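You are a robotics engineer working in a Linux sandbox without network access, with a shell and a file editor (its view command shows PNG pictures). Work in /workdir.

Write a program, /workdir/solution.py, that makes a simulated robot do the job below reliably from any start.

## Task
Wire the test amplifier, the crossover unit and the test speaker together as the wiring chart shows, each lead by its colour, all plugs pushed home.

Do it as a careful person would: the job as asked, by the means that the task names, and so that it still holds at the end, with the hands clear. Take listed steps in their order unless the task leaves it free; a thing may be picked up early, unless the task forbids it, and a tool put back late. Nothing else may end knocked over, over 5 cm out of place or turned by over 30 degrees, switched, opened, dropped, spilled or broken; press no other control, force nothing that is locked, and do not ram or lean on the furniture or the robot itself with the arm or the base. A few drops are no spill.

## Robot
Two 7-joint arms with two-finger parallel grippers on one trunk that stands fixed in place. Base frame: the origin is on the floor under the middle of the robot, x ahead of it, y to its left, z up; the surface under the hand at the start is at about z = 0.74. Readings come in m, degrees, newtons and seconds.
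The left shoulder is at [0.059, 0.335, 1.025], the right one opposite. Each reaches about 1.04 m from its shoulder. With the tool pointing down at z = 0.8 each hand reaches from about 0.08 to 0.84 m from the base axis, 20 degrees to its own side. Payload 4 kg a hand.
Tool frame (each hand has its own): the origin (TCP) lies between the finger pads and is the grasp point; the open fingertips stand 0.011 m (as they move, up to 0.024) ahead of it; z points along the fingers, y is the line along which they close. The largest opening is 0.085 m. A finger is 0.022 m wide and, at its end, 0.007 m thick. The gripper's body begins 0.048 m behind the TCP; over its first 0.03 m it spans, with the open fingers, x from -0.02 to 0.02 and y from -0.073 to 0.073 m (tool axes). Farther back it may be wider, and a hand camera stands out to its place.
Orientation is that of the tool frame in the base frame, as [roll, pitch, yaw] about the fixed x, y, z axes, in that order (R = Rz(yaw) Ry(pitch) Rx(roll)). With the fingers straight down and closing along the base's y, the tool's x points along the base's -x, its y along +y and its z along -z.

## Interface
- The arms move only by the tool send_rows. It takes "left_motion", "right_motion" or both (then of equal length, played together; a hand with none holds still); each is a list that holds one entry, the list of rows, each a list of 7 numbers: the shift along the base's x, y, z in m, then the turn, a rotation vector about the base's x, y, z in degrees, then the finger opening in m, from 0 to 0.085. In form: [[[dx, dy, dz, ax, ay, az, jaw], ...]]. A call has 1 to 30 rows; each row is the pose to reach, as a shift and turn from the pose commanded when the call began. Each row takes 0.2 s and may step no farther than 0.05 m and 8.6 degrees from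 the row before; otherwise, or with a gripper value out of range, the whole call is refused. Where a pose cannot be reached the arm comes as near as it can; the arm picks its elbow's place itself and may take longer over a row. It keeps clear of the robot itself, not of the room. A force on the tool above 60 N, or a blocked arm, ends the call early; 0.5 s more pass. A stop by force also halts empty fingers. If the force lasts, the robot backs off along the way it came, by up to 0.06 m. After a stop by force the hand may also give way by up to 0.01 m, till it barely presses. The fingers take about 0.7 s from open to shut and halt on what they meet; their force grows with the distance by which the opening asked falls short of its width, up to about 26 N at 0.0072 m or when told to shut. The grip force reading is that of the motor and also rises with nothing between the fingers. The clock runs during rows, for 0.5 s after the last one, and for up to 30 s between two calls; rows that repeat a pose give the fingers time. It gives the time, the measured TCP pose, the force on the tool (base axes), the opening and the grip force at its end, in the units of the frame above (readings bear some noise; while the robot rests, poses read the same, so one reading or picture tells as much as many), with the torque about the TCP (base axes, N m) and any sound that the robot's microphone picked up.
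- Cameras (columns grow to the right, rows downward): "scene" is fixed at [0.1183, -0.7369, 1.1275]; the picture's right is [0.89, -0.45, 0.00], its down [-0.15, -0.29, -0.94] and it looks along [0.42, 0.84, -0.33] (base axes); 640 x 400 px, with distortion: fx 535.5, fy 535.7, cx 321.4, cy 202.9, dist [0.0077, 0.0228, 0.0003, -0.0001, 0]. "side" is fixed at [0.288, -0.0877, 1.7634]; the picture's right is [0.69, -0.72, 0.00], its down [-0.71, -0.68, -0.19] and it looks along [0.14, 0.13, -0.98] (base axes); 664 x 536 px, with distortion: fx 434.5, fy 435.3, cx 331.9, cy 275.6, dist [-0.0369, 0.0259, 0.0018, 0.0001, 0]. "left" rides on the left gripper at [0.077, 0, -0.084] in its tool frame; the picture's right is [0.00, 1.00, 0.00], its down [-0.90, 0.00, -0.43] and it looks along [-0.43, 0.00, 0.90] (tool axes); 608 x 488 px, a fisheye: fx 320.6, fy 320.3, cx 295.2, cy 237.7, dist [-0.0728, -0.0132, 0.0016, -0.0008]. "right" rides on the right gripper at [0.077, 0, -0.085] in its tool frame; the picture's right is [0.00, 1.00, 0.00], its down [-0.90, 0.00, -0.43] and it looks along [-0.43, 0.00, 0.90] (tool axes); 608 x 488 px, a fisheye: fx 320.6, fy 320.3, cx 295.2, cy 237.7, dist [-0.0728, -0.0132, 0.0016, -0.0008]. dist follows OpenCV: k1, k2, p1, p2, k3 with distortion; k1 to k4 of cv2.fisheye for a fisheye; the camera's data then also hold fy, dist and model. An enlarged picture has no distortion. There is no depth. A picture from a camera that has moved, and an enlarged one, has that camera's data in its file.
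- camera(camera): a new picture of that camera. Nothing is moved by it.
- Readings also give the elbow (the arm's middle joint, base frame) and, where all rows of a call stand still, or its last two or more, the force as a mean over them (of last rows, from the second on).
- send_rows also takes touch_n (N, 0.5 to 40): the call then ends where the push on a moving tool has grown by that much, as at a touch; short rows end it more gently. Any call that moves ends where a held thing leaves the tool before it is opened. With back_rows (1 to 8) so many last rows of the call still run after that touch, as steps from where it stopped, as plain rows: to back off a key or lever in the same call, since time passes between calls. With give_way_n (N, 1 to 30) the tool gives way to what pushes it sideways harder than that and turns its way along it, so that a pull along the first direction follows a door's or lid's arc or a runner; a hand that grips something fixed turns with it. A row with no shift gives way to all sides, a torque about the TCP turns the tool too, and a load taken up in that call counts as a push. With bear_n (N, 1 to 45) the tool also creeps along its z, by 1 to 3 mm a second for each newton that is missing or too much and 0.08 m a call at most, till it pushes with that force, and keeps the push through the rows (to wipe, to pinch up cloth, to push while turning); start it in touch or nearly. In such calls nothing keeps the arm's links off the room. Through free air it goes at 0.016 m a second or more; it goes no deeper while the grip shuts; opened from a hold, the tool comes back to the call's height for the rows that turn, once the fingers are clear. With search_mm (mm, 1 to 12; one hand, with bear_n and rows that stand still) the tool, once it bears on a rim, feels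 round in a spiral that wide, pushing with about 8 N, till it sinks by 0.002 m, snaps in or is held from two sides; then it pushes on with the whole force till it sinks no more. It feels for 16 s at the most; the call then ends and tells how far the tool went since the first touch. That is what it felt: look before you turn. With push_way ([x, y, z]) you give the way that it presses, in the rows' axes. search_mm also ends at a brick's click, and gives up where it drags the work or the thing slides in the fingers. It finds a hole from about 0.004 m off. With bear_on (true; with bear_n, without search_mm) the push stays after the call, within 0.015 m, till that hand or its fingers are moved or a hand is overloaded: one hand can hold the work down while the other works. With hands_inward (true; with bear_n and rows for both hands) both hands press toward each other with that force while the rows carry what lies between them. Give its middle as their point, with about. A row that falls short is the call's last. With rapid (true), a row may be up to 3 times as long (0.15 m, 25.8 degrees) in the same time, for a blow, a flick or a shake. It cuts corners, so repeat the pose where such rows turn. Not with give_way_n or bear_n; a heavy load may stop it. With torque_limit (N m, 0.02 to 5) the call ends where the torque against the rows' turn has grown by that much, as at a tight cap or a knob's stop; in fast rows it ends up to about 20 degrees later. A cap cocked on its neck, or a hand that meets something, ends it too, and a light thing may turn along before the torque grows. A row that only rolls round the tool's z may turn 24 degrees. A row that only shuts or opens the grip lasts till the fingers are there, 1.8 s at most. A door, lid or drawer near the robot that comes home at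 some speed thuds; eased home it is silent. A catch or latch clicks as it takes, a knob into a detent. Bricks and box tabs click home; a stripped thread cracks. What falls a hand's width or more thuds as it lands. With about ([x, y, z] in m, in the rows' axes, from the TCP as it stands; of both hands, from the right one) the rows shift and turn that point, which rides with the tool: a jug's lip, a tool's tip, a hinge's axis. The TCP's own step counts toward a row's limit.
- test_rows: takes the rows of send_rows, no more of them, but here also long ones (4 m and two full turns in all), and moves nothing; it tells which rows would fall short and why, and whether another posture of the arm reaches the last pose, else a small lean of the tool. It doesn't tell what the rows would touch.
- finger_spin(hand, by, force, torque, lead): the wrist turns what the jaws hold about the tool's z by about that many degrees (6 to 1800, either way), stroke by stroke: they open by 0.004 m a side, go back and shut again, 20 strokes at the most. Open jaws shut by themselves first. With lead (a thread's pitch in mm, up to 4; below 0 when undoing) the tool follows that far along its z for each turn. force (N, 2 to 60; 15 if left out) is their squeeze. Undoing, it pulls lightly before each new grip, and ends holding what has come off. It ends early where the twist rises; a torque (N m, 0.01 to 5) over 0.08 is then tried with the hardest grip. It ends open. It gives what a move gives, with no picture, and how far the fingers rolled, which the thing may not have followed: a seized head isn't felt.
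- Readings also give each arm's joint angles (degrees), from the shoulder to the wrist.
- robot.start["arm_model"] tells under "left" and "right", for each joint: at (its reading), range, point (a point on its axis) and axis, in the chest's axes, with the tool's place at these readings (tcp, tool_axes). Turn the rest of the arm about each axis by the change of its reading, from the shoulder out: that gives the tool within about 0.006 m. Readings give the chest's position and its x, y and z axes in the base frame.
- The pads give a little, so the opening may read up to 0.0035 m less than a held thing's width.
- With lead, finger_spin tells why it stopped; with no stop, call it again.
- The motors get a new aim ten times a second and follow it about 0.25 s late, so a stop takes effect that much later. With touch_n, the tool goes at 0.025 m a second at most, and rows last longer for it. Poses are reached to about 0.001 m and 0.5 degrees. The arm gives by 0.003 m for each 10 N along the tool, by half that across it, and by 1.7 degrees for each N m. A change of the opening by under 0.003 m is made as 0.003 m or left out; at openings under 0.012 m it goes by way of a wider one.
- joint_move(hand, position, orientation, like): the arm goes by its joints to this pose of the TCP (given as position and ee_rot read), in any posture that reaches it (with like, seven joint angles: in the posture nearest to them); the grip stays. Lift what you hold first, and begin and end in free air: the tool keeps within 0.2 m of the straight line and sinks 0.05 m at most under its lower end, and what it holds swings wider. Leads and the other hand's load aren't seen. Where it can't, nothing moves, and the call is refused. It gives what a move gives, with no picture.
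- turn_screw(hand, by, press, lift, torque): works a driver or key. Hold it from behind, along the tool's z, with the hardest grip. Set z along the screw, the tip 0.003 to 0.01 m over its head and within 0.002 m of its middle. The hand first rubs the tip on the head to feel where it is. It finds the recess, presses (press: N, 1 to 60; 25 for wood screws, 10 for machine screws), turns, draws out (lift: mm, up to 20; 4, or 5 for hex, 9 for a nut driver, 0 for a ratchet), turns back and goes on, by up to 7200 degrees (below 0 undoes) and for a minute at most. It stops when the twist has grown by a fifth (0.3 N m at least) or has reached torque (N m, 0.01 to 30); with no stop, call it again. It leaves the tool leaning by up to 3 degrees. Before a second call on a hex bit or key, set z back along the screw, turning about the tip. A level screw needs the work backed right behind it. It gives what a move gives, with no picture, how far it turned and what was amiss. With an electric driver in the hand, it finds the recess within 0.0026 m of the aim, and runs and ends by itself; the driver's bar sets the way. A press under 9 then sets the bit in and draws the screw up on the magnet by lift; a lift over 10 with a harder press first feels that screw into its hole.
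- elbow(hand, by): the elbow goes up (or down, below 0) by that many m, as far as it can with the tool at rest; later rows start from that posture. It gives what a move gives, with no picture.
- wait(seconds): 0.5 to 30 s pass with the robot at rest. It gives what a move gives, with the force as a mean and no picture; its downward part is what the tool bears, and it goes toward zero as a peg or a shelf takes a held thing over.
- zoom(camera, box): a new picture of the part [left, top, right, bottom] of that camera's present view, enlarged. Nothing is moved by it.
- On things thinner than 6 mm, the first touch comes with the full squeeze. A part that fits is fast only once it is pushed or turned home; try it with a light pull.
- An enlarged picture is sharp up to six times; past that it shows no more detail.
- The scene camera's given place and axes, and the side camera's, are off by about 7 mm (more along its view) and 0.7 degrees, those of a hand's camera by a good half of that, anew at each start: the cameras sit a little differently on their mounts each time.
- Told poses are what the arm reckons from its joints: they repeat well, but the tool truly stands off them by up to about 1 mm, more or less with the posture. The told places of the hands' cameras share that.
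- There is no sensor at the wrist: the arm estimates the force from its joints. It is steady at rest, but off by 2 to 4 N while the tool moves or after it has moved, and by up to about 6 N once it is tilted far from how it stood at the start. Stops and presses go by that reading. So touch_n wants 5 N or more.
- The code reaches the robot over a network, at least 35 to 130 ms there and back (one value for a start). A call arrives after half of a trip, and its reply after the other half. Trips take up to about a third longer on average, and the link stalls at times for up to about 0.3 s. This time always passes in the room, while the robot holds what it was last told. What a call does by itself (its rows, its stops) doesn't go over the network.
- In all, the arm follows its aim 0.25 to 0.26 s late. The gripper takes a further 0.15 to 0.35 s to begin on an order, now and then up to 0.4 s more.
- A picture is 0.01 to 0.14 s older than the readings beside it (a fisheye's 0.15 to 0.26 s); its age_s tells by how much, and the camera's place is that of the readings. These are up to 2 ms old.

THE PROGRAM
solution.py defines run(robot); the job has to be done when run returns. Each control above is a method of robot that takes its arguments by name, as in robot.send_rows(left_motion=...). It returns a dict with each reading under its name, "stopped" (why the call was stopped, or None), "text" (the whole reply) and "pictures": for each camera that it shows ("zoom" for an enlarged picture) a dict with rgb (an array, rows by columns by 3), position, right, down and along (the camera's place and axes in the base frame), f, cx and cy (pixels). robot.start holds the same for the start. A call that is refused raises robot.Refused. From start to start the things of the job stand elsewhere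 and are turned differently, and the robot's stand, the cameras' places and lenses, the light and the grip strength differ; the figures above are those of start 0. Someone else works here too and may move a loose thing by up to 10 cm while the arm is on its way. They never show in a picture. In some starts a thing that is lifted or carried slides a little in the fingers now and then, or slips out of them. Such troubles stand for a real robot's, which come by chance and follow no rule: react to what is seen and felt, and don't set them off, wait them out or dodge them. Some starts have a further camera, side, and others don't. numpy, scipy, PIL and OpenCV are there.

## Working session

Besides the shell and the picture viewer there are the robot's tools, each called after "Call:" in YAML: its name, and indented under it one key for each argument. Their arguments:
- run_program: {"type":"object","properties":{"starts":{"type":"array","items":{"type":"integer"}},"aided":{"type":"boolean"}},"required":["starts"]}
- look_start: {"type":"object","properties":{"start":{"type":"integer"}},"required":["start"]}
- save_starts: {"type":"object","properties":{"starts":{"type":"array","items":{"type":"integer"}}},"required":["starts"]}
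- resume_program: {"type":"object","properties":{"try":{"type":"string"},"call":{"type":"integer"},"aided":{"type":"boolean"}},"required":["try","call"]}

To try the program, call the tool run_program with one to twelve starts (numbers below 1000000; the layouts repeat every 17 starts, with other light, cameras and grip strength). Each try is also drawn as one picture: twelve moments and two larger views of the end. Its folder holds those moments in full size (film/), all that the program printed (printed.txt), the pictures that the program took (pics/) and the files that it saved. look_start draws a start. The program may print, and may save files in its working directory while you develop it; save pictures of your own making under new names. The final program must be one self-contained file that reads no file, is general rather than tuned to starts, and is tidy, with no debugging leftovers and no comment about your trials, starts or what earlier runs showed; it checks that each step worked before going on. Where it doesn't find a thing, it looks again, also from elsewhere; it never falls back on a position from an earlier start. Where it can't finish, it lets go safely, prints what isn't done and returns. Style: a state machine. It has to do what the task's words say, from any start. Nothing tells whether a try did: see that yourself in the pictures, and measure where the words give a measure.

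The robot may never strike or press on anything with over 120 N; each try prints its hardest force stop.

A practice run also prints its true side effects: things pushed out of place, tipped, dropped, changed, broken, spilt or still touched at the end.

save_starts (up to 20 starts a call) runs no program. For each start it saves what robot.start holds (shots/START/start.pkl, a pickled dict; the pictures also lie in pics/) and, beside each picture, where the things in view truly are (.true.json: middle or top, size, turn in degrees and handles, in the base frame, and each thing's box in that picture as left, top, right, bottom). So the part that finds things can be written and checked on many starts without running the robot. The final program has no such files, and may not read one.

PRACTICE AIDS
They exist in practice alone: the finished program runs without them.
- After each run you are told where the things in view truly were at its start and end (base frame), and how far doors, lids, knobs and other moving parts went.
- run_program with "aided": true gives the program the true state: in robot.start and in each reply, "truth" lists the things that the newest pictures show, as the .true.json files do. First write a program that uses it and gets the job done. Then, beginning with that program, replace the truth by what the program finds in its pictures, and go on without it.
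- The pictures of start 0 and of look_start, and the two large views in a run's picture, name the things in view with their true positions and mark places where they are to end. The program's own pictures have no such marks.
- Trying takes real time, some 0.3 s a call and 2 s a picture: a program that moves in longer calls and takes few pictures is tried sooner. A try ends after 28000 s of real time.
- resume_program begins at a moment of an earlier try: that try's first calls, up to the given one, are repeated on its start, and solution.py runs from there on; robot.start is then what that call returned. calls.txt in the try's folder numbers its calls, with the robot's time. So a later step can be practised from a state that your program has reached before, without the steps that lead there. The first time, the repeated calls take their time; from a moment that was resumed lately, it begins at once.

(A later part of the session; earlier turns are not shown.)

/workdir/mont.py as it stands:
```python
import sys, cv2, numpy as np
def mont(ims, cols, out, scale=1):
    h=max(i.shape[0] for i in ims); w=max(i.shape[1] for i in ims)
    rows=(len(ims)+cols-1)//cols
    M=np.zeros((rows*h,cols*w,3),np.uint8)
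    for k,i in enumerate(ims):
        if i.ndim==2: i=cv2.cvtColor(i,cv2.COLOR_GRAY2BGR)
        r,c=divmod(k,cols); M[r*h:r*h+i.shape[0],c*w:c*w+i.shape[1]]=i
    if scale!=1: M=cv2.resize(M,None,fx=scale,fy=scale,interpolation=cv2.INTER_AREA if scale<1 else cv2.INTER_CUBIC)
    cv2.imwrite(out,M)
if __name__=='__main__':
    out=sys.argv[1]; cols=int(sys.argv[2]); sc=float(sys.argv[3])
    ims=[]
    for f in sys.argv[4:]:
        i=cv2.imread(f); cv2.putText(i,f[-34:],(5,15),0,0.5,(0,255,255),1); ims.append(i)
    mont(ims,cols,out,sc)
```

View /workdir/runs/010_start5/film.png

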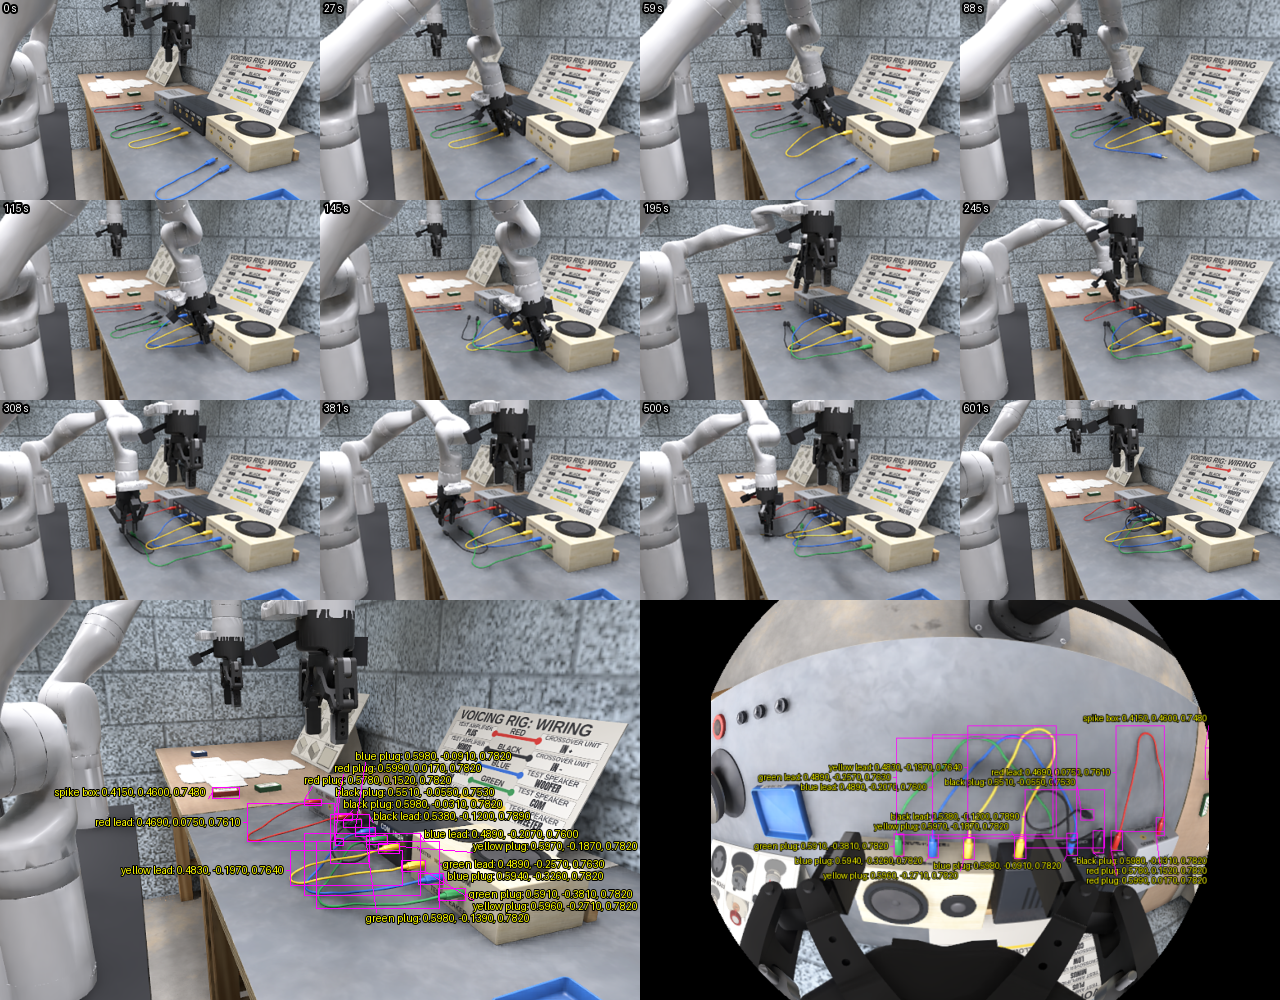

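```bash
cd /workdir && python3 mont.py view/a.png 3 1 runs/010_start5/map{05,06,08,11,15,16,18,20,21,23,26,27}.png && python3 -c "
import cv2;print(cv2.imread('view/a.png').shape)"
```

```text
(1120, 1680, 3)
```

View /workdir/view/a.png

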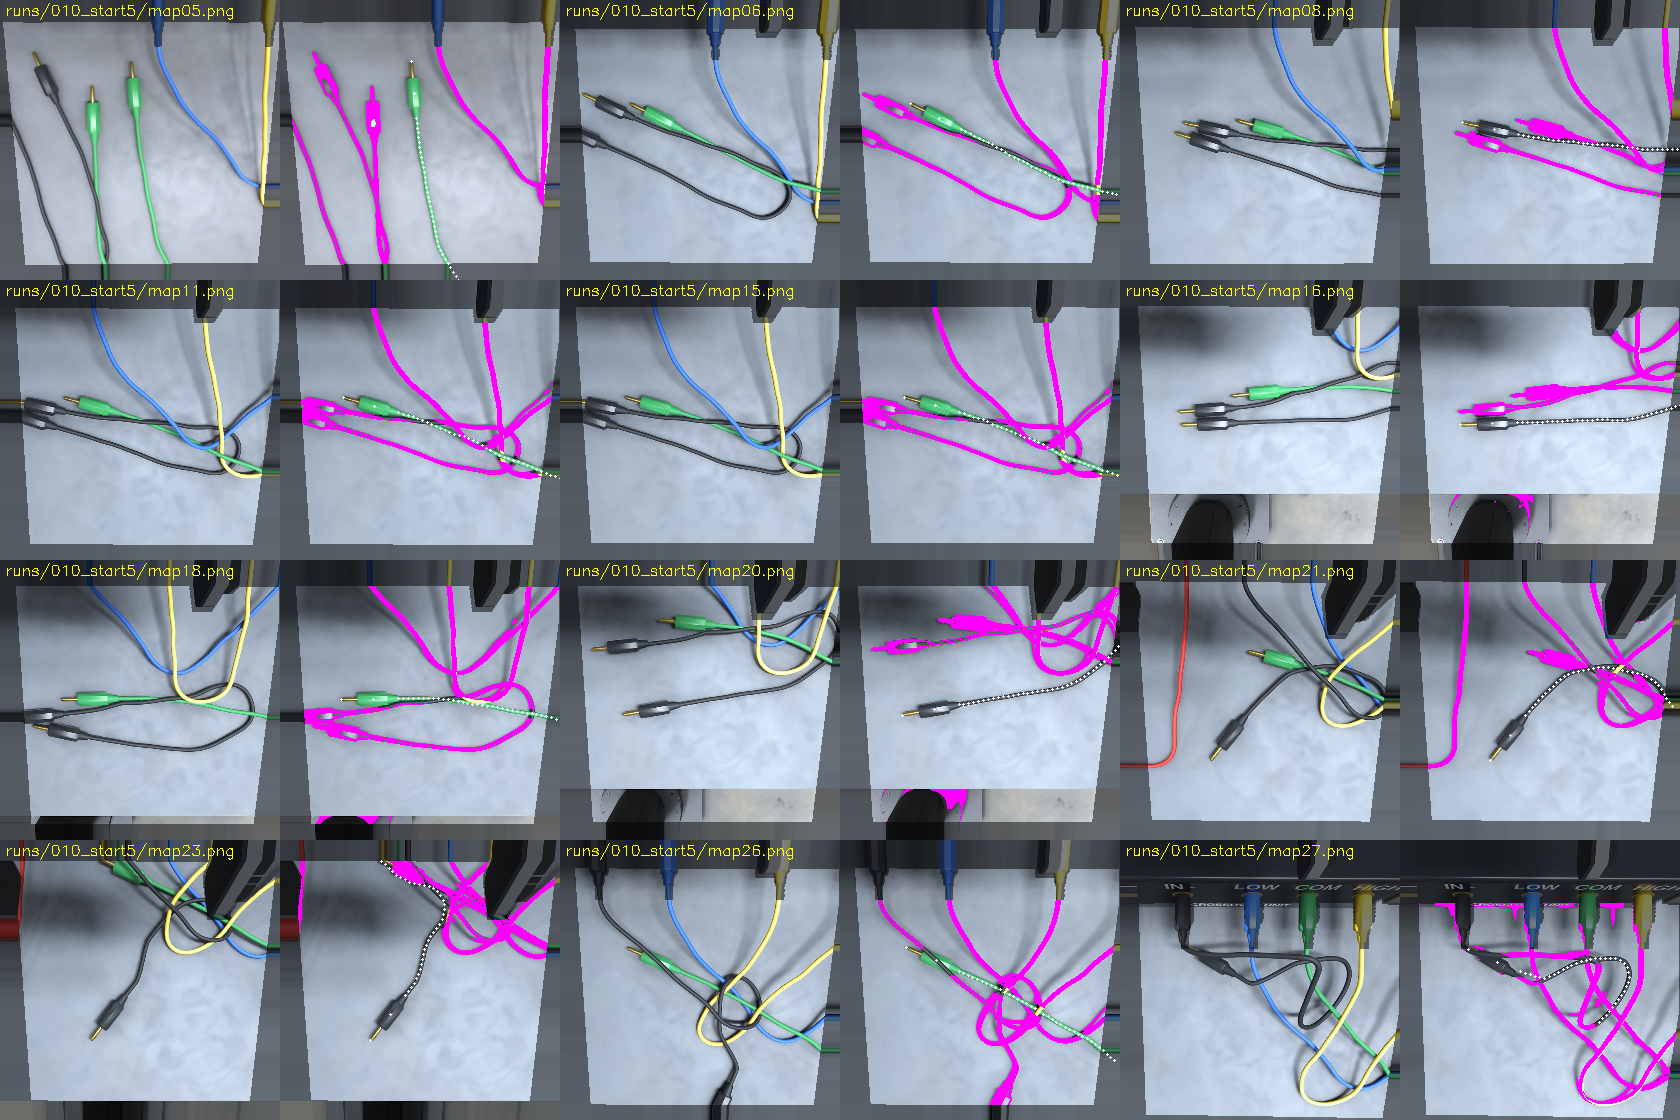

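```bash
cd /workdir && grep -v "   go " runs/010_start11/log.txt | grep -v -E "^  (miss|depth|hole|order)|STATE (take_aim|enter|withdraw|choose|carry|push|grasp)" | cut -c1-150 | awk 'NR<260'
```

```text
STATE survey None
  adjust 0.07 [10, 7, 5, 6, 6, 6] [array([-2.9, -1.2,  5.4, -0.2, -0.3,  0.4]), array([ 1.3,  0.3, -1.5,  0. , -0.3,  0. ])] [(array([0.7097, 0.1106, 
  move 0.279 red [0.569 0.352 0.747] -14 0.95 ('amplifier', 'PLUS')
  move 0.308 red [0.557 0.305 0.747] -14 0.94 ('crossover', 'IN+')
  move 0.287 black [0.613 0.227 0.747] 6 0.98 ('amplifier', 'MINUS')
  move 0.205 black [0.603 0.208 0.747] 11 1.0 ('crossover', 'IN-')
  move 0.186 blue [ 0.553 -0.084  0.747] 11 0.99 ('crossover', 'LOW')
  move 0.53 blue [ 0.562 -0.131  0.747] 11 0.99 ('speaker', 'WOOFER')
  move 0.812 green [0.618 0.137 0.747] -30 0.99 ('crossover', 'COM')
  move 0.324 green [0.596 0.097 0.747] -30 0.99 ('speaker', 'COM')
  move 0.314 yellow [0.585 0.023 0.747] -5 0.92 ('crossover', 'HIGH')
  move 0.231 yellow [ 0.583 -0.025  0.747] -5 0.93 ('speaker', 'TWEETER')
STATE inspect ('crossover', 'LOW')
  top [ 0.5521 -0.0842  0.7464] 10.2 -0.6 1.0
  map 1
  hold Hold(offset=-0.002, opening=0.03, aside=0.0) 0.39
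  hover [ 0.5521 -0.0837  0.7479] 10.3 -0.9 40 0.94
  held [ 2.05 -1.66 -0.48] -0.3 0.5 45 0.94
  final True 18.45 [18.45 -0.   -0.76] [18.5   0.79 -0.73]
  move 0.143 red [0.569 0.352 0.747] -14 0.95 ('amplifier', 'PLUS')
  move 0.17 red [0.557 0.305 0.747] -14 0.94 ('crossover', 'IN+')
  move 0.148 black [0.614 0.226 0.747] 6 0.97 ('amplifier', 'MINUS')
  move 0.068 black [0.603 0.208 0.747] 11 1.0 ('crossover', 'IN-')
  move -0.2 blue [ 0.563 -0.128  0.747] -65 0.98 ('speaker', 'WOOFER')
  move 0.639 green [0.618 0.137 0.747] -30 0.99 ('crossover', 'COM')
  move 0.138 green [0.598 0.098 0.747] -29 0.88 ('speaker', 'COM')
  move 0.125 yellow [0.585 0.022 0.747] -5 0.93 ('crossover', 'HIGH')
  move 0.048 yellow [ 0.583 -0.026  0.747] -6 0.94 ('speaker', 'TWEETER')
STATE inspect ('speaker', 'WOOFER')
  top [ 0.5633 -0.1272  0.747 ] -64.7 -0.8 1.0
  map 2
  hold Hold(offset=-0.002, opening=0.03, aside=0.0) 0.0
  hover [ 0.5628 -0.1274  0.7457] -64.6 0.9 6 0.92
  held [-0.6  -1.03 -0.69] -0.4 0.6 0 0.97
  final True 18.03 [18.03 -0.03 -0.88] [18.24  1.06 -0.77]
  move 0.142 red [0.569 0.352 0.747] -14 0.95 ('amplifier', 'PLUS')
  move 0.169 red [0.557 0.305 0.747] -14 0.96 ('crossover', 'IN+')
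  move 0.152 black [0.614 0.227 0.747] 6 0.97 ('amplifier', 'MINUS')
  move 0.068 black [0.604 0.208 0.747] 11 1.0 ('crossover', 'IN-')
  move 0.628 green [0.618 0.137 0.747] -30 0.99 ('crossover', 'COM')
  move 0.138 green [0.596 0.097 0.747] -30 0.99 ('speaker', 'COM')
  move 0.147 yellow [0.585 0.021 0.747] -2 0.93 ('crossover', 'HIGH')
  move 0.049 yellow [ 0.583 -0.026  0.747] -6 0.95 ('speaker', 'TWEETER')
STATE inspect ('speaker', 'TWEETER')
  top [ 0.5844 -0.0256  0.7466] -3.9 -0.6 0.77
  map 3
  hold Hold(offset=-0.002, opening=0.03, aside=0.0) 0.06
  hover [ 0.5844 -0.0253  0.7467] -3.6 0.3 1 0.74
  held [ 0.11 -1.26 -0.43] -0.3 0.6 0 0.9
  final True 17.49 [17.49 -0.15 -1.37] [17.78  0.9  -1.21]
  move 0.143 red [0.569 0.352 0.747] -14 0.95 ('amplifier', 'PLUS')
  move 0.165 red [0.558 0.306 0.747] -14 0.95 ('crossover', 'IN+')
  move 0.155 black [0.613 0.227 0.747] 6 0.98 ('amplifier', 'MINUS')
  move 0.067 black [0.604 0.209 0.747] 11 1.0 ('crossover', 'IN-')
  move 0.538 green [0.619 0.137 0.747] -30 0.99 ('crossover', 'COM')
  move 0.047 green [0.597 0.097 0.747] -30 0.99 ('speaker', 'COM')
  move -0.2 yellow [0.594 0.031 0.747] 34 0.88 ('crossover', 'HIGH')
STATE inspect ('crossover', 'HIGH')
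  top [0.5945 0.0316 0.7467] 34.9 -0.7 0.91
  map 4
  hold Hold(offset=-0.002, opening=0.024, aside=-0.003000000000000001) 1.87
  hover [0.5945 0.0319 0.7479] 35.1 -1.0 -11 0.9
  held [ 2.36 -1.9   0.17] -0.3 0.2 -2 0.92
  final True 17.28 [ 1.728e+01 -2.700e-01 -1.000e-02] [16.65  0.52 -0.33]
  move 0.142 red [0.569 0.351 0.747] -14 0.95 ('amplifier', 'PLUS')
  move 0.17 red [0.557 0.305 0.747] -14 0.95 ('crossover', 'IN+')
  move 0.153 black [0.613 0.227 0.747] 6 0.97 ('amplifier', 'MINUS')
  move 0.067 black [0.604 0.208 0.747] 11 1.0 ('crossover', 'IN-')
  move 0.535 green [0.618 0.136 0.747] -30 0.99 ('crossover', 'COM')
  move 0.049 green [0.596 0.096 0.747] -30 0.99 ('speaker', 'COM')
STATE inspect ('speaker', 'COM')
  top [0.5981 0.0976 0.7468] -29.1 -0.4 0.95
  map 5
  hold Hold(offset=-0.009, opening=0.024, aside=0.0) 2.68
  hover [0.5988 0.0979 0.7461] -29.4 0.5 -6 0.95
  held [ 0.64 -1.22 -0.92] -0.3 1.3 -1 0.89
  final True 18.67 [18.67 -0.12 -1.64] [18.92  0.98 -1.51]
  move 0.0 red [0.569 0.352 0.747] -14 0.95 ('amplifier', 'PLUS')
  move 0.027 red [0.557 0.305 0.747] -14 0.95 ('crossover', 'IN+')
  move 0.439 black [0.55  0.103 0.747] 76 1.0 ('amplifier', 'MINUS')
  move 0.048 black [0.565 0.102 0.747] 79 0.89 ('crossover', 'IN-')
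  move -0.2 green [0.619 0.103 0.747] 50 0.97 ('crossover', 'COM')
STATE inspect ('crossover', 'COM')
  top [0.6186 0.1039 0.7457] 50.1 -1.6 1.0
  map 6
  hold Hold(offset=0.001, opening=0.024, aside=0.003000000000000001) 5.59
  hover [0.6185 0.1042 0.7483] 50.1 -2.3 -4 0.86
  held [ 1.1  -1.85 -0.31] 0.4 1.5 -10 0.9
  final True 16.23 [16.23  0.03  0.3 ] [15.87  0.65  0.12]
  move 0.0 red [0.569 0.352 0.747] -14 0.95 ('amplifier', 'PLUS')
  move 0.029 red [0.557 0.305 0.747] -14 0.94 ('crossover', 'IN+')
  move 0.512 black [0.554 0.12  0.747] 96 0.97 ('amplifier', 'MINUS')
  move 0.048 black [0.569 0.102 0.747] 94 0.94 ('crossover', 'IN-')
STATE inspect ('amplifier', 'PLUS')
  top [0.5698 0.352  0.7464] -14.3 -0.3 0.97
  map 7
  hold Hold(offset=-0.002, opening=0.03, aside=0.0) 0.0
  hover [0.5701 0.3528 0.747 ] -14.3 -1.0 -3 0.61
  held [-0.02 -1.8  -0.6 ] -0.3 1.6 -4 0.85
  final True 17.85 [17.85 -0.06 -0.41] [17.76  0.78 -0.46]
  move -0.2 red [0.585 0.265 0.747] -38 0.96 ('crossover', 'IN+')
  move 0.466 black [0.554 0.12  0.747] 96 0.98 ('amplifier', 'MINUS')
  move 0.0 black [0.569 0.102 0.747] 93 0.94 ('crossover', 'IN-')
STATE inspect ('crossover', 'IN+')
  top [0.5851 0.2656 0.7468] -37.8 -1.1 0.97
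  map 8
  hold Hold(offset=-0.002, opening=0.03, aside=0.0) 0.0
  hover [0.5856 0.2658 0.7462] -37.8 0.1 7 0.84
  held [-0.14 -1.99 -0.42] -0.2 0.7 4 0.95
  final True 18.9 [18.9  -0.1  -1.34] [18.79  0.68 -1.4 ]
  move 0.463 black [0.554 0.119 0.747] 96 0.97 ('amplifier', 'MINUS')
  move 0.0 black [0.569 0.102 0.747] 94 0.94 ('crossover', 'IN-')
STATE inspect ('crossover', 'IN-')
  top [0.568  0.1022 0.7464] 93.0 -1.8 0.9
  map 9
  tow 4.39 -0.145 Pose(position=array([ 0.57631172, -0.04445002,  0.7649    ]), tilt=0.0, yaw=84.02955354827418, opening=0.024) Pose(position=array([ 
  SETBACK there is no room for the fingers
STATE draw_out ('crossover', 'IN-')
  move 0.398 black [0.524 0.113 0.746] 92 1.0 ('amplifier', 'MINUS')
  move 0.15 black [0.551 0.095 0.746] 72 1.0 ('crossover', 'IN-')
STATE inspect ('crossover', 'IN-')
  top [0.5502 0.0957 0.7451] 71.5 -1.2 1.0
  map 10
  hold Hold(offset=-0.002, opening=0.024, aside=-0.003000000000000001) 1.92
  hover [0.5504 0.0957 0.7479] 71.0 0.9 4 0.76
  held [ 3.05 -1.95 -0.23] 0.1 1.3 -1 0.81
  final True 18.36 [18.36 -0.13 -0.24] [17.7   0.64 -0.57]
  move -0.2 black [0.628 0.137 0.747] 83 1.0 ('amplifier', 'MINUS')
STATE inspect ('amplifier', 'MINUS')
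  top [0.6278 0.1385 0.7461] 81.6 -0.9 0.76
  map 11
  tow 6.46 -0.035 Pose(position=array([0.62248935, 0.10314586, 0.7649    ]), tilt=0.0, yaw=55.62583801084162, opening=0.02) Pose(position=array([0.531
  SETBACK there is no room for the fingers
STATE draw_out ('amplifier', 'MINUS')
  move -0.05 black [0.644 0.134 0.747] 79 0.85 ('amplifier', 'MINUS')
STATE inspect ('amplifier', 'MINUS')
  top [0.6428 0.1352 0.7465] 76.0 -0.5 0.87
  map 12
  tow 8.71 -0.195 Pose(position=array([0.53148075, 0.03536835, 0.7649    ]), tilt=0.0, yaw=-20.237658318845575, opening=0.03) Pose(position=array([0.5
  SETBACK there is no room for the fingers
STATE draw_out ('amplifier', 'MINUS')
  move 0.162 black [0.652 0.095 0.747] 93 0.78 ('amplifier', 'MINUS')
STATE inspect ('amplifier', 'MINUS')
  top [0.653  0.0954 0.7471] 94.4 -0.4 0.06
  map 13
  SETBACK there is no room for the fingers
  move 0.579 black [0.644 0.094 0.747] 109 0.69 ('amplifier', 'MINUS')
  move 0.25 black [0.379 0.301 0.747] -145 0.97 ('amplifier', 'MINUS')
STATE inspect ('amplifier', 'MINUS')
  top [0.3798 0.3011 0.7466] -144.0 -0.5 0.94
  map 14
  tow 0.05 -0.002 Pose(position=array([0.38145909, 0.30225478, 0.7649    ]), tilt=0.0, yaw=36.03950570751064, opening=0.03) Pose(position=array([0.459
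  SETBACK there is no room for the fingers
STATE draw_out ('amplifier', 'MINUS')
  move 0.4 black [0.445 0.25  0.747] -108 0.95 ('amplifier', 'MINUS')
STATE inspect ('amplifier', 'MINUS')
  top [0.4467 0.2511 0.7467] -107.9 0.2 0.96
  map 15
  hold Hold(offset=-0.002, opening=0.03, aside=0.0) 0.0
  SETBACK the hand did not get over the plug
  move 0.55 black [0.446 0.25  0.747] -107 0.95 ('amplifier', 'MINUS')
STATE inspect ('amplifier', 'MINUS')
  top [0.4467 0.2508 0.7467] -108.0 0.3 0.96
  map 16
  hold Hold(offset=-0.002, opening=0.03, aside=0.0) 0.0
  tow 0.55 -0.022 Pose(position=array([0.45346676, 0.27171789, 0.7649    ]), tilt=0.0, yaw=71.9783958957056, opening=0.03) Pose(position=array([0.4870
  SETBACK there is no room for the fingers
STATE draw_out ('amplifier', 'MINUS')
  move 0.7 black [0.444 0.25  0.747] -108 0.98 ('amplifier', 'MINUS')
STATE inspect ('amplifier', 'MINUS')
  top [0.4468 0.2511 0.7468] -108.2 0.2 0.95
  map 17
  hold Hold(offset=-0.002, opening=0.03, aside=0.0) 0.0
  tow 1.15 -0.035 Pose(position=array([0.45737921, 0.2868505 , 0.7649    ]), tilt=0.0, yaw=68.84920493679687, opening=0.03) Pose(position=array([0.489
  SETBACK there is no room for the fingers
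STATE draw_out ('amplifier', 'MINUS')
  move 0.85 black [0.446 0.25  0.747] -107 0.95 ('amplifier', 'MINUS')
STATE inspect ('amplifier', 'MINUS')
  top [0.4447 0.2505 0.7464] -108.2 0.8 0.99
  map 18
  hold Hold(offset=-0.002, opening=0.03, aside=0.0) 0.0
  tow 7.43 -0.155 Pose(position=array([0.55266108, 0.34268225, 0.7649    ]), tilt=0.0, yaw=-1.1972760992025542, opening=0.024) Pose(position=array([0.
  SETBACK there is no room for the fingers
STATE draw_out ('amplifier', 'MINUS')
STATE verify ('amplifier', 'MINUS')
  verify ('crossover', 'IN+') -0.2 0.02 0.0
  verify ('crossover', 'IN-') 4.7 0.13 0.01
  verify ('crossover', 'LOW') 0.3 0.03 0.01
  verify ('crossover', 'COM') 0.1 0.02 0.0
  verify ('crossover', 'HIGH') 0.0 0.01 0.06
  verify ('speaker', 'WOOFER') 0.1 1.0 0.03
  verify ('speaker', 'COM') -0.6 0.95 0.0
  verify ('speaker', 'TWEETER') 0.2 0.81 0.0
  verify ('amplifier', 'PLUS') 0.5 0.01 0.02
STATE finish ('amplifier', 'PLUS')
```

View /workdir/runs/010_start11/film.png

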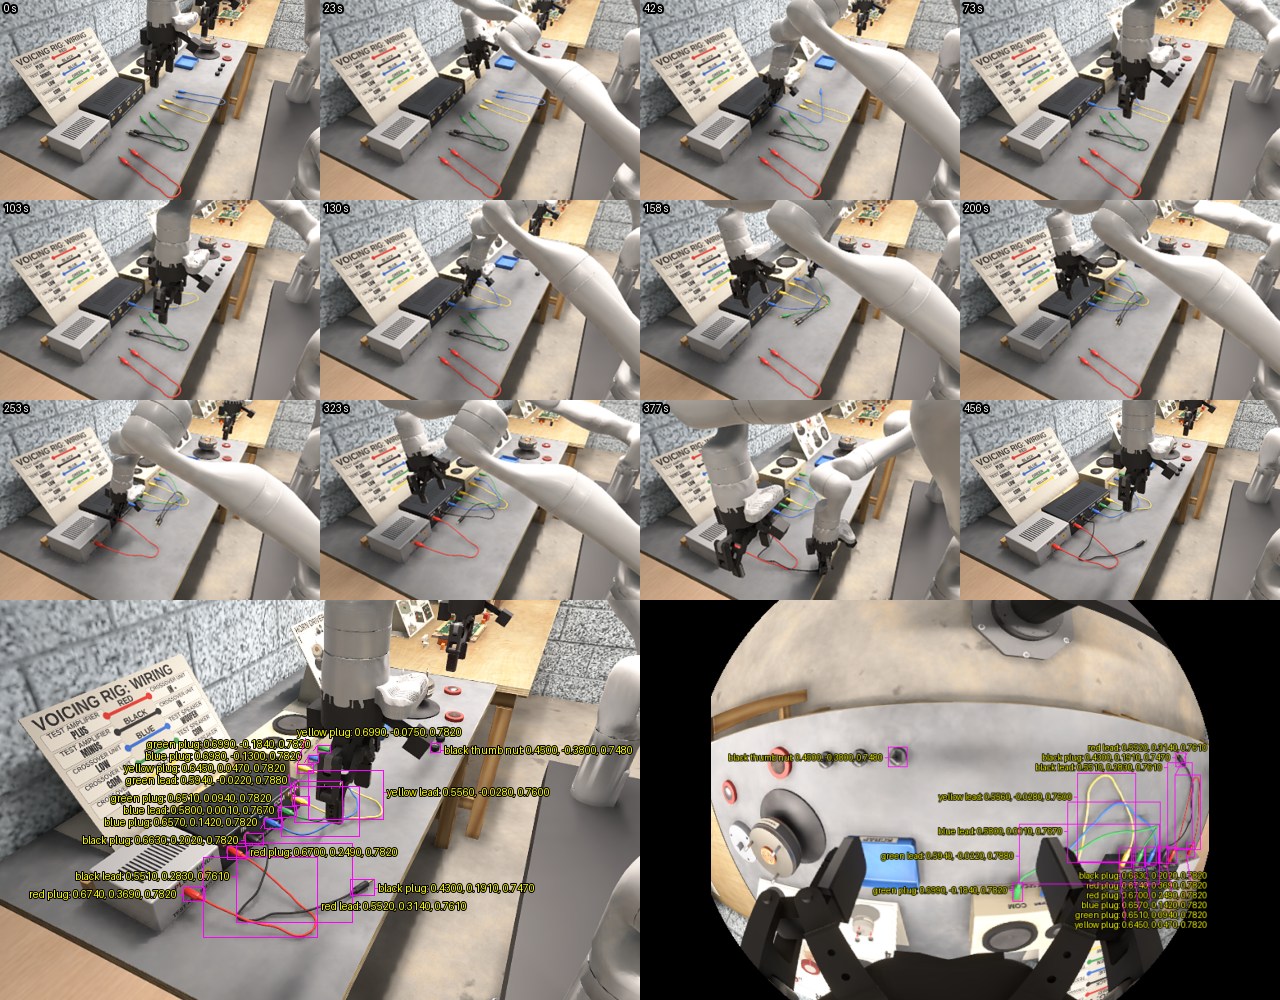

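```bash
cd /workdir && awk '/map 11/,0' runs/010_start11/log.txt | cut -c1-200 | grep -v -E "^  (move|order)" | head -120; python3 mont.py view/a.png 3 1 runs/010_start11/map{04,05,06,09,10,11,12,13,14,15,17,18}.png
```

```text
  map 11
  tow 6.46 -0.035 Pose(position=array([0.62248935, 0.10314586, 0.7649    ]), tilt=0.0, yaw=55.62583801084162, opening=0.02) Pose(position=array([0.53140237, 0.14441523, 0.7649    ]), tilt=0.0, yaw=10.
  SETBACK there is no room for the fingers
STATE draw_out ('amplifier', 'MINUS')
   go left [0.6225 0.1031 0.8049] 0.0 55.6 0.02 err [0.6 0.5 0.3] F [-1.2 -1.6  0. ] w 0.02 t 330.3  
   go left [0.6225 0.1031 0.7849] 0.0 55.6 0.02 err [0.7 0.3 0.2] F [-0.7 -1.3  0.4] w 0.02 t 331.1  
   go left [0.6225 0.1031 0.7649] 0.0 55.6 0.02 err [ 1.4 -0.1  3.3] F [-1.1 -0.3  5.9] w 0.02 t 332.7  
STATE withdraw ('amplifier', 'MINUS')
   go left [0.6239 0.103  0.89  ] 0.0 55.6 0.02 err [-0.4  0.1 -3.1] F [ 0.2  0.2 -0.9] w 0.02 t 334.6  
STATE choose ('amplifier', 'MINUS')
   go left [0.6454 0.27   0.9499] -15.0 0.0 0.085 err [-12.3 -90.8 -34.7] F [-0.5 -2.6  0.6] w 0.0853 t 336.7  
   go right [ 0.6447 -0.0699  0.9512] -15.0 0.0 0.085 err [-10.8 -10.3   1.7] F [0.7 0.7 1.7] w 0.0853 t 336.7  
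STATE inspect ('amplifier', 'MINUS')
   go left [0.6938 0.1257 0.8946] -15.0 0.0 0.085 err [-14.2  11.7   4.4] F [-0.2 -0.2  0.9] w 0.0853 t 340.1  
   go right [ 0.42 -0.3   1.  ] 0.0 0.0 0.085 err [ 79.3  81.3 -17. ] F [1.7 0.3 0.9] w 0.0853 t 340.1  
  top [0.6428 0.1352 0.7465] 76.0 -0.5 0.87
  map 12
  tow 8.71 -0.195 Pose(position=array([0.53148075, 0.03536835, 0.7649    ]), tilt=0.0, yaw=-20.237658318845575, opening=0.03) Pose(position=array([0.53172963, 0.09536783, 0.7649    ]), tilt=0.0, yaw=-
  SETBACK there is no room for the fingers
STATE draw_out ('amplifier', 'MINUS')
   go left [0.5315 0.0354 0.8049] 0.0 -20.2 0.03 err [ 0.4  0.5 -0. ] F [-0.9 -0.1  1.4] w 0.0296 t 344.0  
   go left [0.5315 0.0354 0.7849] 0.0 -20.2 0.03 err [-0.1 -0.3 -0.1] F [-0.5 -0.5  0.5] w 0.0296 t 344.9  
   go left [0.5315 0.0354 0.7649] 0.0 -20.2 0.03 err [0.5 1.  0.3] F [ 0.1 -0.1  2.4] w 0.0296 t 346.5  
   go left [0.5315 0.0354 0.7649] 0.0 -20.2 0.0 err [ 1.1 -0.3  0.2] F [ 0.3 -0.9  2.1] w 0.0032 t 347.7  
   go left [0.5317 0.0954 0.7709] 0.0 -0.2 0.0 err [0.6 0.2 0. ] F [ 0.3 -1.4 -0.5] w 0.0032 t 351.3  
   go left [0.5317 0.0954 0.7659] 0.0 -0.2 0.0 err [ 0.6 -0.1  0.3] F [-1.2 -0.4  0.6] w 0.0032 t 352.4  
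STATE withdraw ('amplifier', 'MINUS')
   go left [0.5317 0.0954 0.7659] 0.0 -0.2 0.024 err [0.5 0.  0.3] F [-1.5 -0.2  0.4] w 0.0244 t 353.6  
   go left [0.5317 0.0954 0.89  ] 0.0 -0.2 0.024 err [1.8 1.4 0.2] F [ 2.8  0.5 -2.4] w 0.0244 t 355.4  
STATE choose ('amplifier', 'MINUS')
   go left [0.6454 0.27   0.9499] -15.0 0.0 0.085 err [ 0.2 -8.1 -9.3] F [  1.8 -13.6 -15.1] w 0.0829 t 357.7  
   go right [ 0.6447 -0.0699  0.9512] -15.0 0.0 0.085 err [-10.1 -10.1   1.7] F [-0.3 -0.3  1.4] w 0.0853 t 357.7  
STATE inspect ('amplifier', 'MINUS')
   go left [0.7046 0.0863 0.895 ] -15.0 0.0 0.085 err [-34.1 109.8  35.8] F [ 0.1 -0.6  0.9] w 0.0853 t 361.0  
   go right [ 0.42 -0.3   1.  ] 0.0 0.0 0.085 err [134.  137.4 -29.5] F [0.6 1.5 0.6] w 0.0853 t 361.0  
  top [0.653  0.0954 0.7471] 94.4 -0.4 0.06
  map 13
  SETBACK there is no room for the fingers
STATE choose ('amplifier', 'MINUS')
   go left [0.6454 0.27   0.9499] -15.0 0.0 0.085 err [-0.7 -9.7 -9.4] F [  2.7 -14.8 -13.5] w 0.0829 t 363.3  
   go right [ 0.6447 -0.0699  0.9512] -15.0 0.0 0.085 err [ -9.2 -10.    1.6] F [ 1.7 -1.3 -0.7] w 0.0853 t 363.3  
STATE choose ('amplifier', 'MINUS')
   go left [0.5554 0.25   0.9499] -15.0 0.0 0.085 err [0.6 9.7 9.5] F [-0.2 -1.4  1.8] w 0.0853 t 366.3  
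   go right [ 0.5547 -0.0499  0.9512] -15.0 0.0 0.085 err [-0.6  0.1  0.4] F [-0.3  0.5 -1.7] w 0.0853 t 366.3  
STATE inspect ('amplifier', 'MINUS')
   go right [0.4382 0.3076 0.8959] -15.0 0.0 0.085 err [  43.4 -136.    21.8] F [-0.4  0.5  1.2] w 0.0853 t 369.7  
   go left [0.42   0.6508 1.    ] 0.0 0.0 0.085 err [  49.2 -143.   -14.6] F [ 1.  -1.1  0.9] w 0.0853 t 369.7  
  top [0.3798 0.3011 0.7466] -144.0 -0.5 0.94
  map 14
  tow 0.05 -0.002 Pose(position=array([0.38145909, 0.30225478, 0.7649    ]), tilt=0.0, yaw=36.03950570751064, opening=0.03) Pose(position=array([0.45921706, 0.23937634, 0.7649    ]), tilt=0.0, yaw=81.
  SETBACK there is no room for the fingers
STATE draw_out ('amplifier', 'MINUS')
   go right [0.3815 0.3023 0.8049] 0.0 36.0 0.03 err [ 0.8 -0.6 -0.8] F [ 1.1 -0.8  0.1] w 0.0299 t 373.3  
   go right [0.3815 0.3023 0.7849] 0.0 36.0 0.03 err [ 0.2 -0.4 -0.6] F [0.6 1.7 0.8] w 0.0299 t 374.3  
   go right [0.3815 0.3023 0.7649] 0.0 36.0 0.03 err [ 0.1 -0.3 -1.4] F [ 1.2  0.3 -0.3] w 0.0299 t 375.9  
   go right [0.3815 0.3023 0.7649] 0.0 36.0 0.0 err [ 0.1 -0.3  0. ] F [2.1 0.1 0. ] w 0.0139 t 377.3  
   go right [0.4592 0.2394 0.7709] 0.0 81.0 0.0 err [-12.4  14.5  -0.9] F [ 0.3  0.9 -0.1] w 0.0139 t 382.6  
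   go right [0.4468 0.2539 0.7659] -0.0 71.8 0.0 err [-0.1  0.2  0.4] F [1.7 1.5 1.4] w 0.0139 t 383.4  
STATE withdraw ('amplifier', 'MINUS')
   go right [0.4468 0.2539 0.7659] -0.0 71.8 0.024 err [0.  0.1 0.2] F [1.7 1.4 1.6] w 0.0244 t 384.7  
   go right [0.4468 0.2539 0.89  ] -0.0 71.8 0.024 err [ -0.4  -1.5 -92.5] F [ 2.3 -0.1  0.8] w 0.0244 t 385.9  
STATE choose ('amplifier', 'MINUS')
   go left [0.5554 0.25   0.9499] -15.0 0.0 0.085 err [ 0.8  0.7 -0.4] F [-0.1 -1.7  1.8] w 0.0853 t 389.7  
   go right [ 0.5547 -0.0499  0.9512] -15.0 0.0 0.085 err [0.8 0.  0.2] F [ 0.1  1.5 -1.4] w 0.0853 t 389.7  
STATE inspect ('amplifier', 'MINUS')
   go right [0.4991 0.2607 0.8957] -15.0 0.0 0.085 err [  23.4 -132.6   23. ] F [-0.9  0.3 -1. ] w 0.0853 t 392.8  
   go left [0.42   0.6486 1.    ] 0.0 0.0 0.085 err [  61.4 -180.8  -23.3] F [ 0.2 -1.2  0.9] w 0.0853 t 392.8  
  top [0.4467 0.2511 0.7467] -107.9 0.2 0.96
  map 15
  hold Hold(offset=-0.002, opening=0.03, aside=0.0) 0.0
STATE grasp ('amplifier', 'MINUS')
   go right [0.4489 0.2581 0.8067] 15.2 -107.9 0.03 err [ 18.2 -36.   90.4] F [ 0.6  0.5 -0.2] w 0.0299 t 397.0  
  SETBACK the hand did not get over the plug
STATE withdraw ('amplifier', 'MINUS')
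   go right [0.4668 0.224  0.9271] 7.3 -79.7 0.03 err [ -0.5  -2.2 -22.8] F [-0.5  0.9  0.4] w 0.0299 t 397.8  
STATE choose ('amplifier', 'MINUS')
   go left [0.5554 0.25   0.9499] -15.0 0.0 0.085 err [-0.1  0.3  0.1] F [ 0.  -2.6  0.1] w 0.0853 t 402.3  
   go right [ 0.5547 -0.0499  0.9512] -15.0 0.0 0.085 err [-0.6 -0.5  0.3] F [ 1.6  0.2 -1.5] w 0.0847 t 402.3  
STATE inspect ('amplifier', 'MINUS')
   go right [0.5008 0.2604 0.8958] -15.0 0.0 0.085 err [  22.2 -131.4   22.9] F [-0.6  1.3  1.9] w 0.0847 t 405.1  
   go left [0.42   0.6486 1.    ] 0.0 0.0 0.085 err [  73.7 -217.8  -27.6] F [ 0.4 -0.9  1.6] w 0.0853 t 405.1  
  top [0.4467 0.2508 0.7467] -108.0 0.3 0.96
  map 16
  hold Hold(offset=-0.002, opening=0.03, aside=0.0) 0.0
  tow 0.55 -0.022 Pose(position=array([0.45346676, 0.27171789, 0.7649    ]), tilt=0.0, yaw=71.9783958957056, opening=0.03) Pose(position=array([0.48700537, 0.24991968, 0.7649    ]), tilt=0.0, yaw=91.9
  SETBACK there is no room for the fingers
STATE draw_out ('amplifier', 'MINUS')
   go right [0.4535 0.2717 0.8049] 0.0 72.0 0.03 err [  59.9 -129.   111.2] F [-0.7  1.6  0.3] w 0.0304 t 407.5  
STATE withdraw ('amplifier', 'MINUS')
   go right [0.5167 0.1432 0.9461] -12.7 7.8 0.03 err [ -3.4  -1.4 -23.4] F [2.4 3.2 0.6] w 0.0304 t 408.4  
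STATE choose ('amplifier', 'MINUS')
   go left [0.5554 0.25   0.9499] -15.0 0.0 0.085 err [0.2 0.5 0.3] F [ 1.1 -0.2  0.9] w 0.0853 t 410.8  
   go right [ 0.5547 -0.0499  0.9512] -15.0 0.0 0.085 err [ 0.3 -0.6 -0.4] F [-0.8  1.9 -0.3] w 0.0847 t 410.8  
STATE inspect ('amplifier', 'MINUS')
   go right [0.4991 0.2605 0.8958] -15.0 0.0 0.085 err [  22.3 -131.7   22.6] F [-0.1  0.9  1.9] w 0.0853 t 413.8  
   go left [0.42   0.6486 1.    ] 0.0 0.0 0.085 err [  61.7 -180.5  -22.5] F [ 0.5 -0.9  0.6] w 0.0853 t 413.8  
  top [0.4468 0.2511 0.7468] -108.2 0.2 0.95
  map 17
  hold Hold(offset=-0.002, opening=0.03, aside=0.0) 0.0
  tow 1.15 -0.035 Pose(position=array([0.45737921, 0.2868505 , 0.7649    ]), tilt=0.0, yaw=68.84920493679687, opening=0.03) Pose(position=array([0.4896779, 0.263254 , 0.7649   ]), tilt=0.0, yaw=88.849
  SETBACK there is no room for the fingers
STATE draw_out ('amplifier', 'MINUS')
   go right [0.4574 0.2869 0.8049] 0.0 68.8 0.03 err [  60.2 -151.4  112.2] F [ 1.2  0.3 -0.3] w 0.0304 t 415.6  
STATE withdraw ('amplifier', 'MINUS')
   go right [0.5213 0.1357 0.9471] -14.1 3.1 0.03 err [-1.8  0.9 -9.8] F [0.  1.3 0.7] w 0.0304 t 422.6  
STATE choose ('amplifier', 'MINUS')
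   go left [0.5554 0.25   0.9499] -15.0 0.0 0.085 err [ 0.5 -0.5 -0.5] F [-0.3  0.4  0.5] w 0.0853 t 425.1  
   go right [ 0.5547 -0.0499  0.9512] -15.0 0.0 0.085 err [ 1.2 -0.9  0.4] F [-0.6  2.4 -0.3] w 0.0853 t 425.1  
STATE inspect ('amplifier', 'MINUS')
   go left [0.5014 0.2606 0.8946] -15.0 0.0 0.085 err [ 0.5 -0.5  0.1] F [ 0.3 -0.8  0.7] w 0.0853 t 428.6  
   go right [ 0.42 -0.3   1.  ] 0.0 0.0 0.085 err [ 0.5 -0.1  0.1] F [ 1.  -1.8  0.1] w 0.0853 t 428.6  
  top [0.4447 0.2505 0.7464] -108.2 0.8 0.99
  map 18
  hold Hold(offset=-0.002, opening=0.03, aside=0.0) 0.0
  tow 7.43 -0.155 Pose(position=array([0.55266108, 0.34268225, 0.7649    ]), tilt=0.0, yaw=-1.1972760992025542, opening=0.024) Pose(position=array([0.54150326, 0.30426998, 0.7649    ]), tilt=0.0, yaw=
  SETBACK there is no room for the fingers
STATE draw_out ('amplifier', 'MINUS')
   go left [0.5527 0.3427 0.8049] 0.0 -1.2 0.024 err [ 0.8 -0.5 -0. ] F [-0.7 -1.9  1.1] w 0.0241 t 431.2  
   go left [0.5527 0.3427 0.7849] 0.0 -1.2 0.024 err [ 0.  -0.8 -0.3] F [-0.4 -0.7  0.5] w 0.0241 t 432.1  
   go left [0.5527 0.3427 0.7649] 0.0 -1.2 0.024 err [ 0.5 -0.7  0.2] F [-0.1  0.1  1.3] w 0.0241 t 433.8  
```

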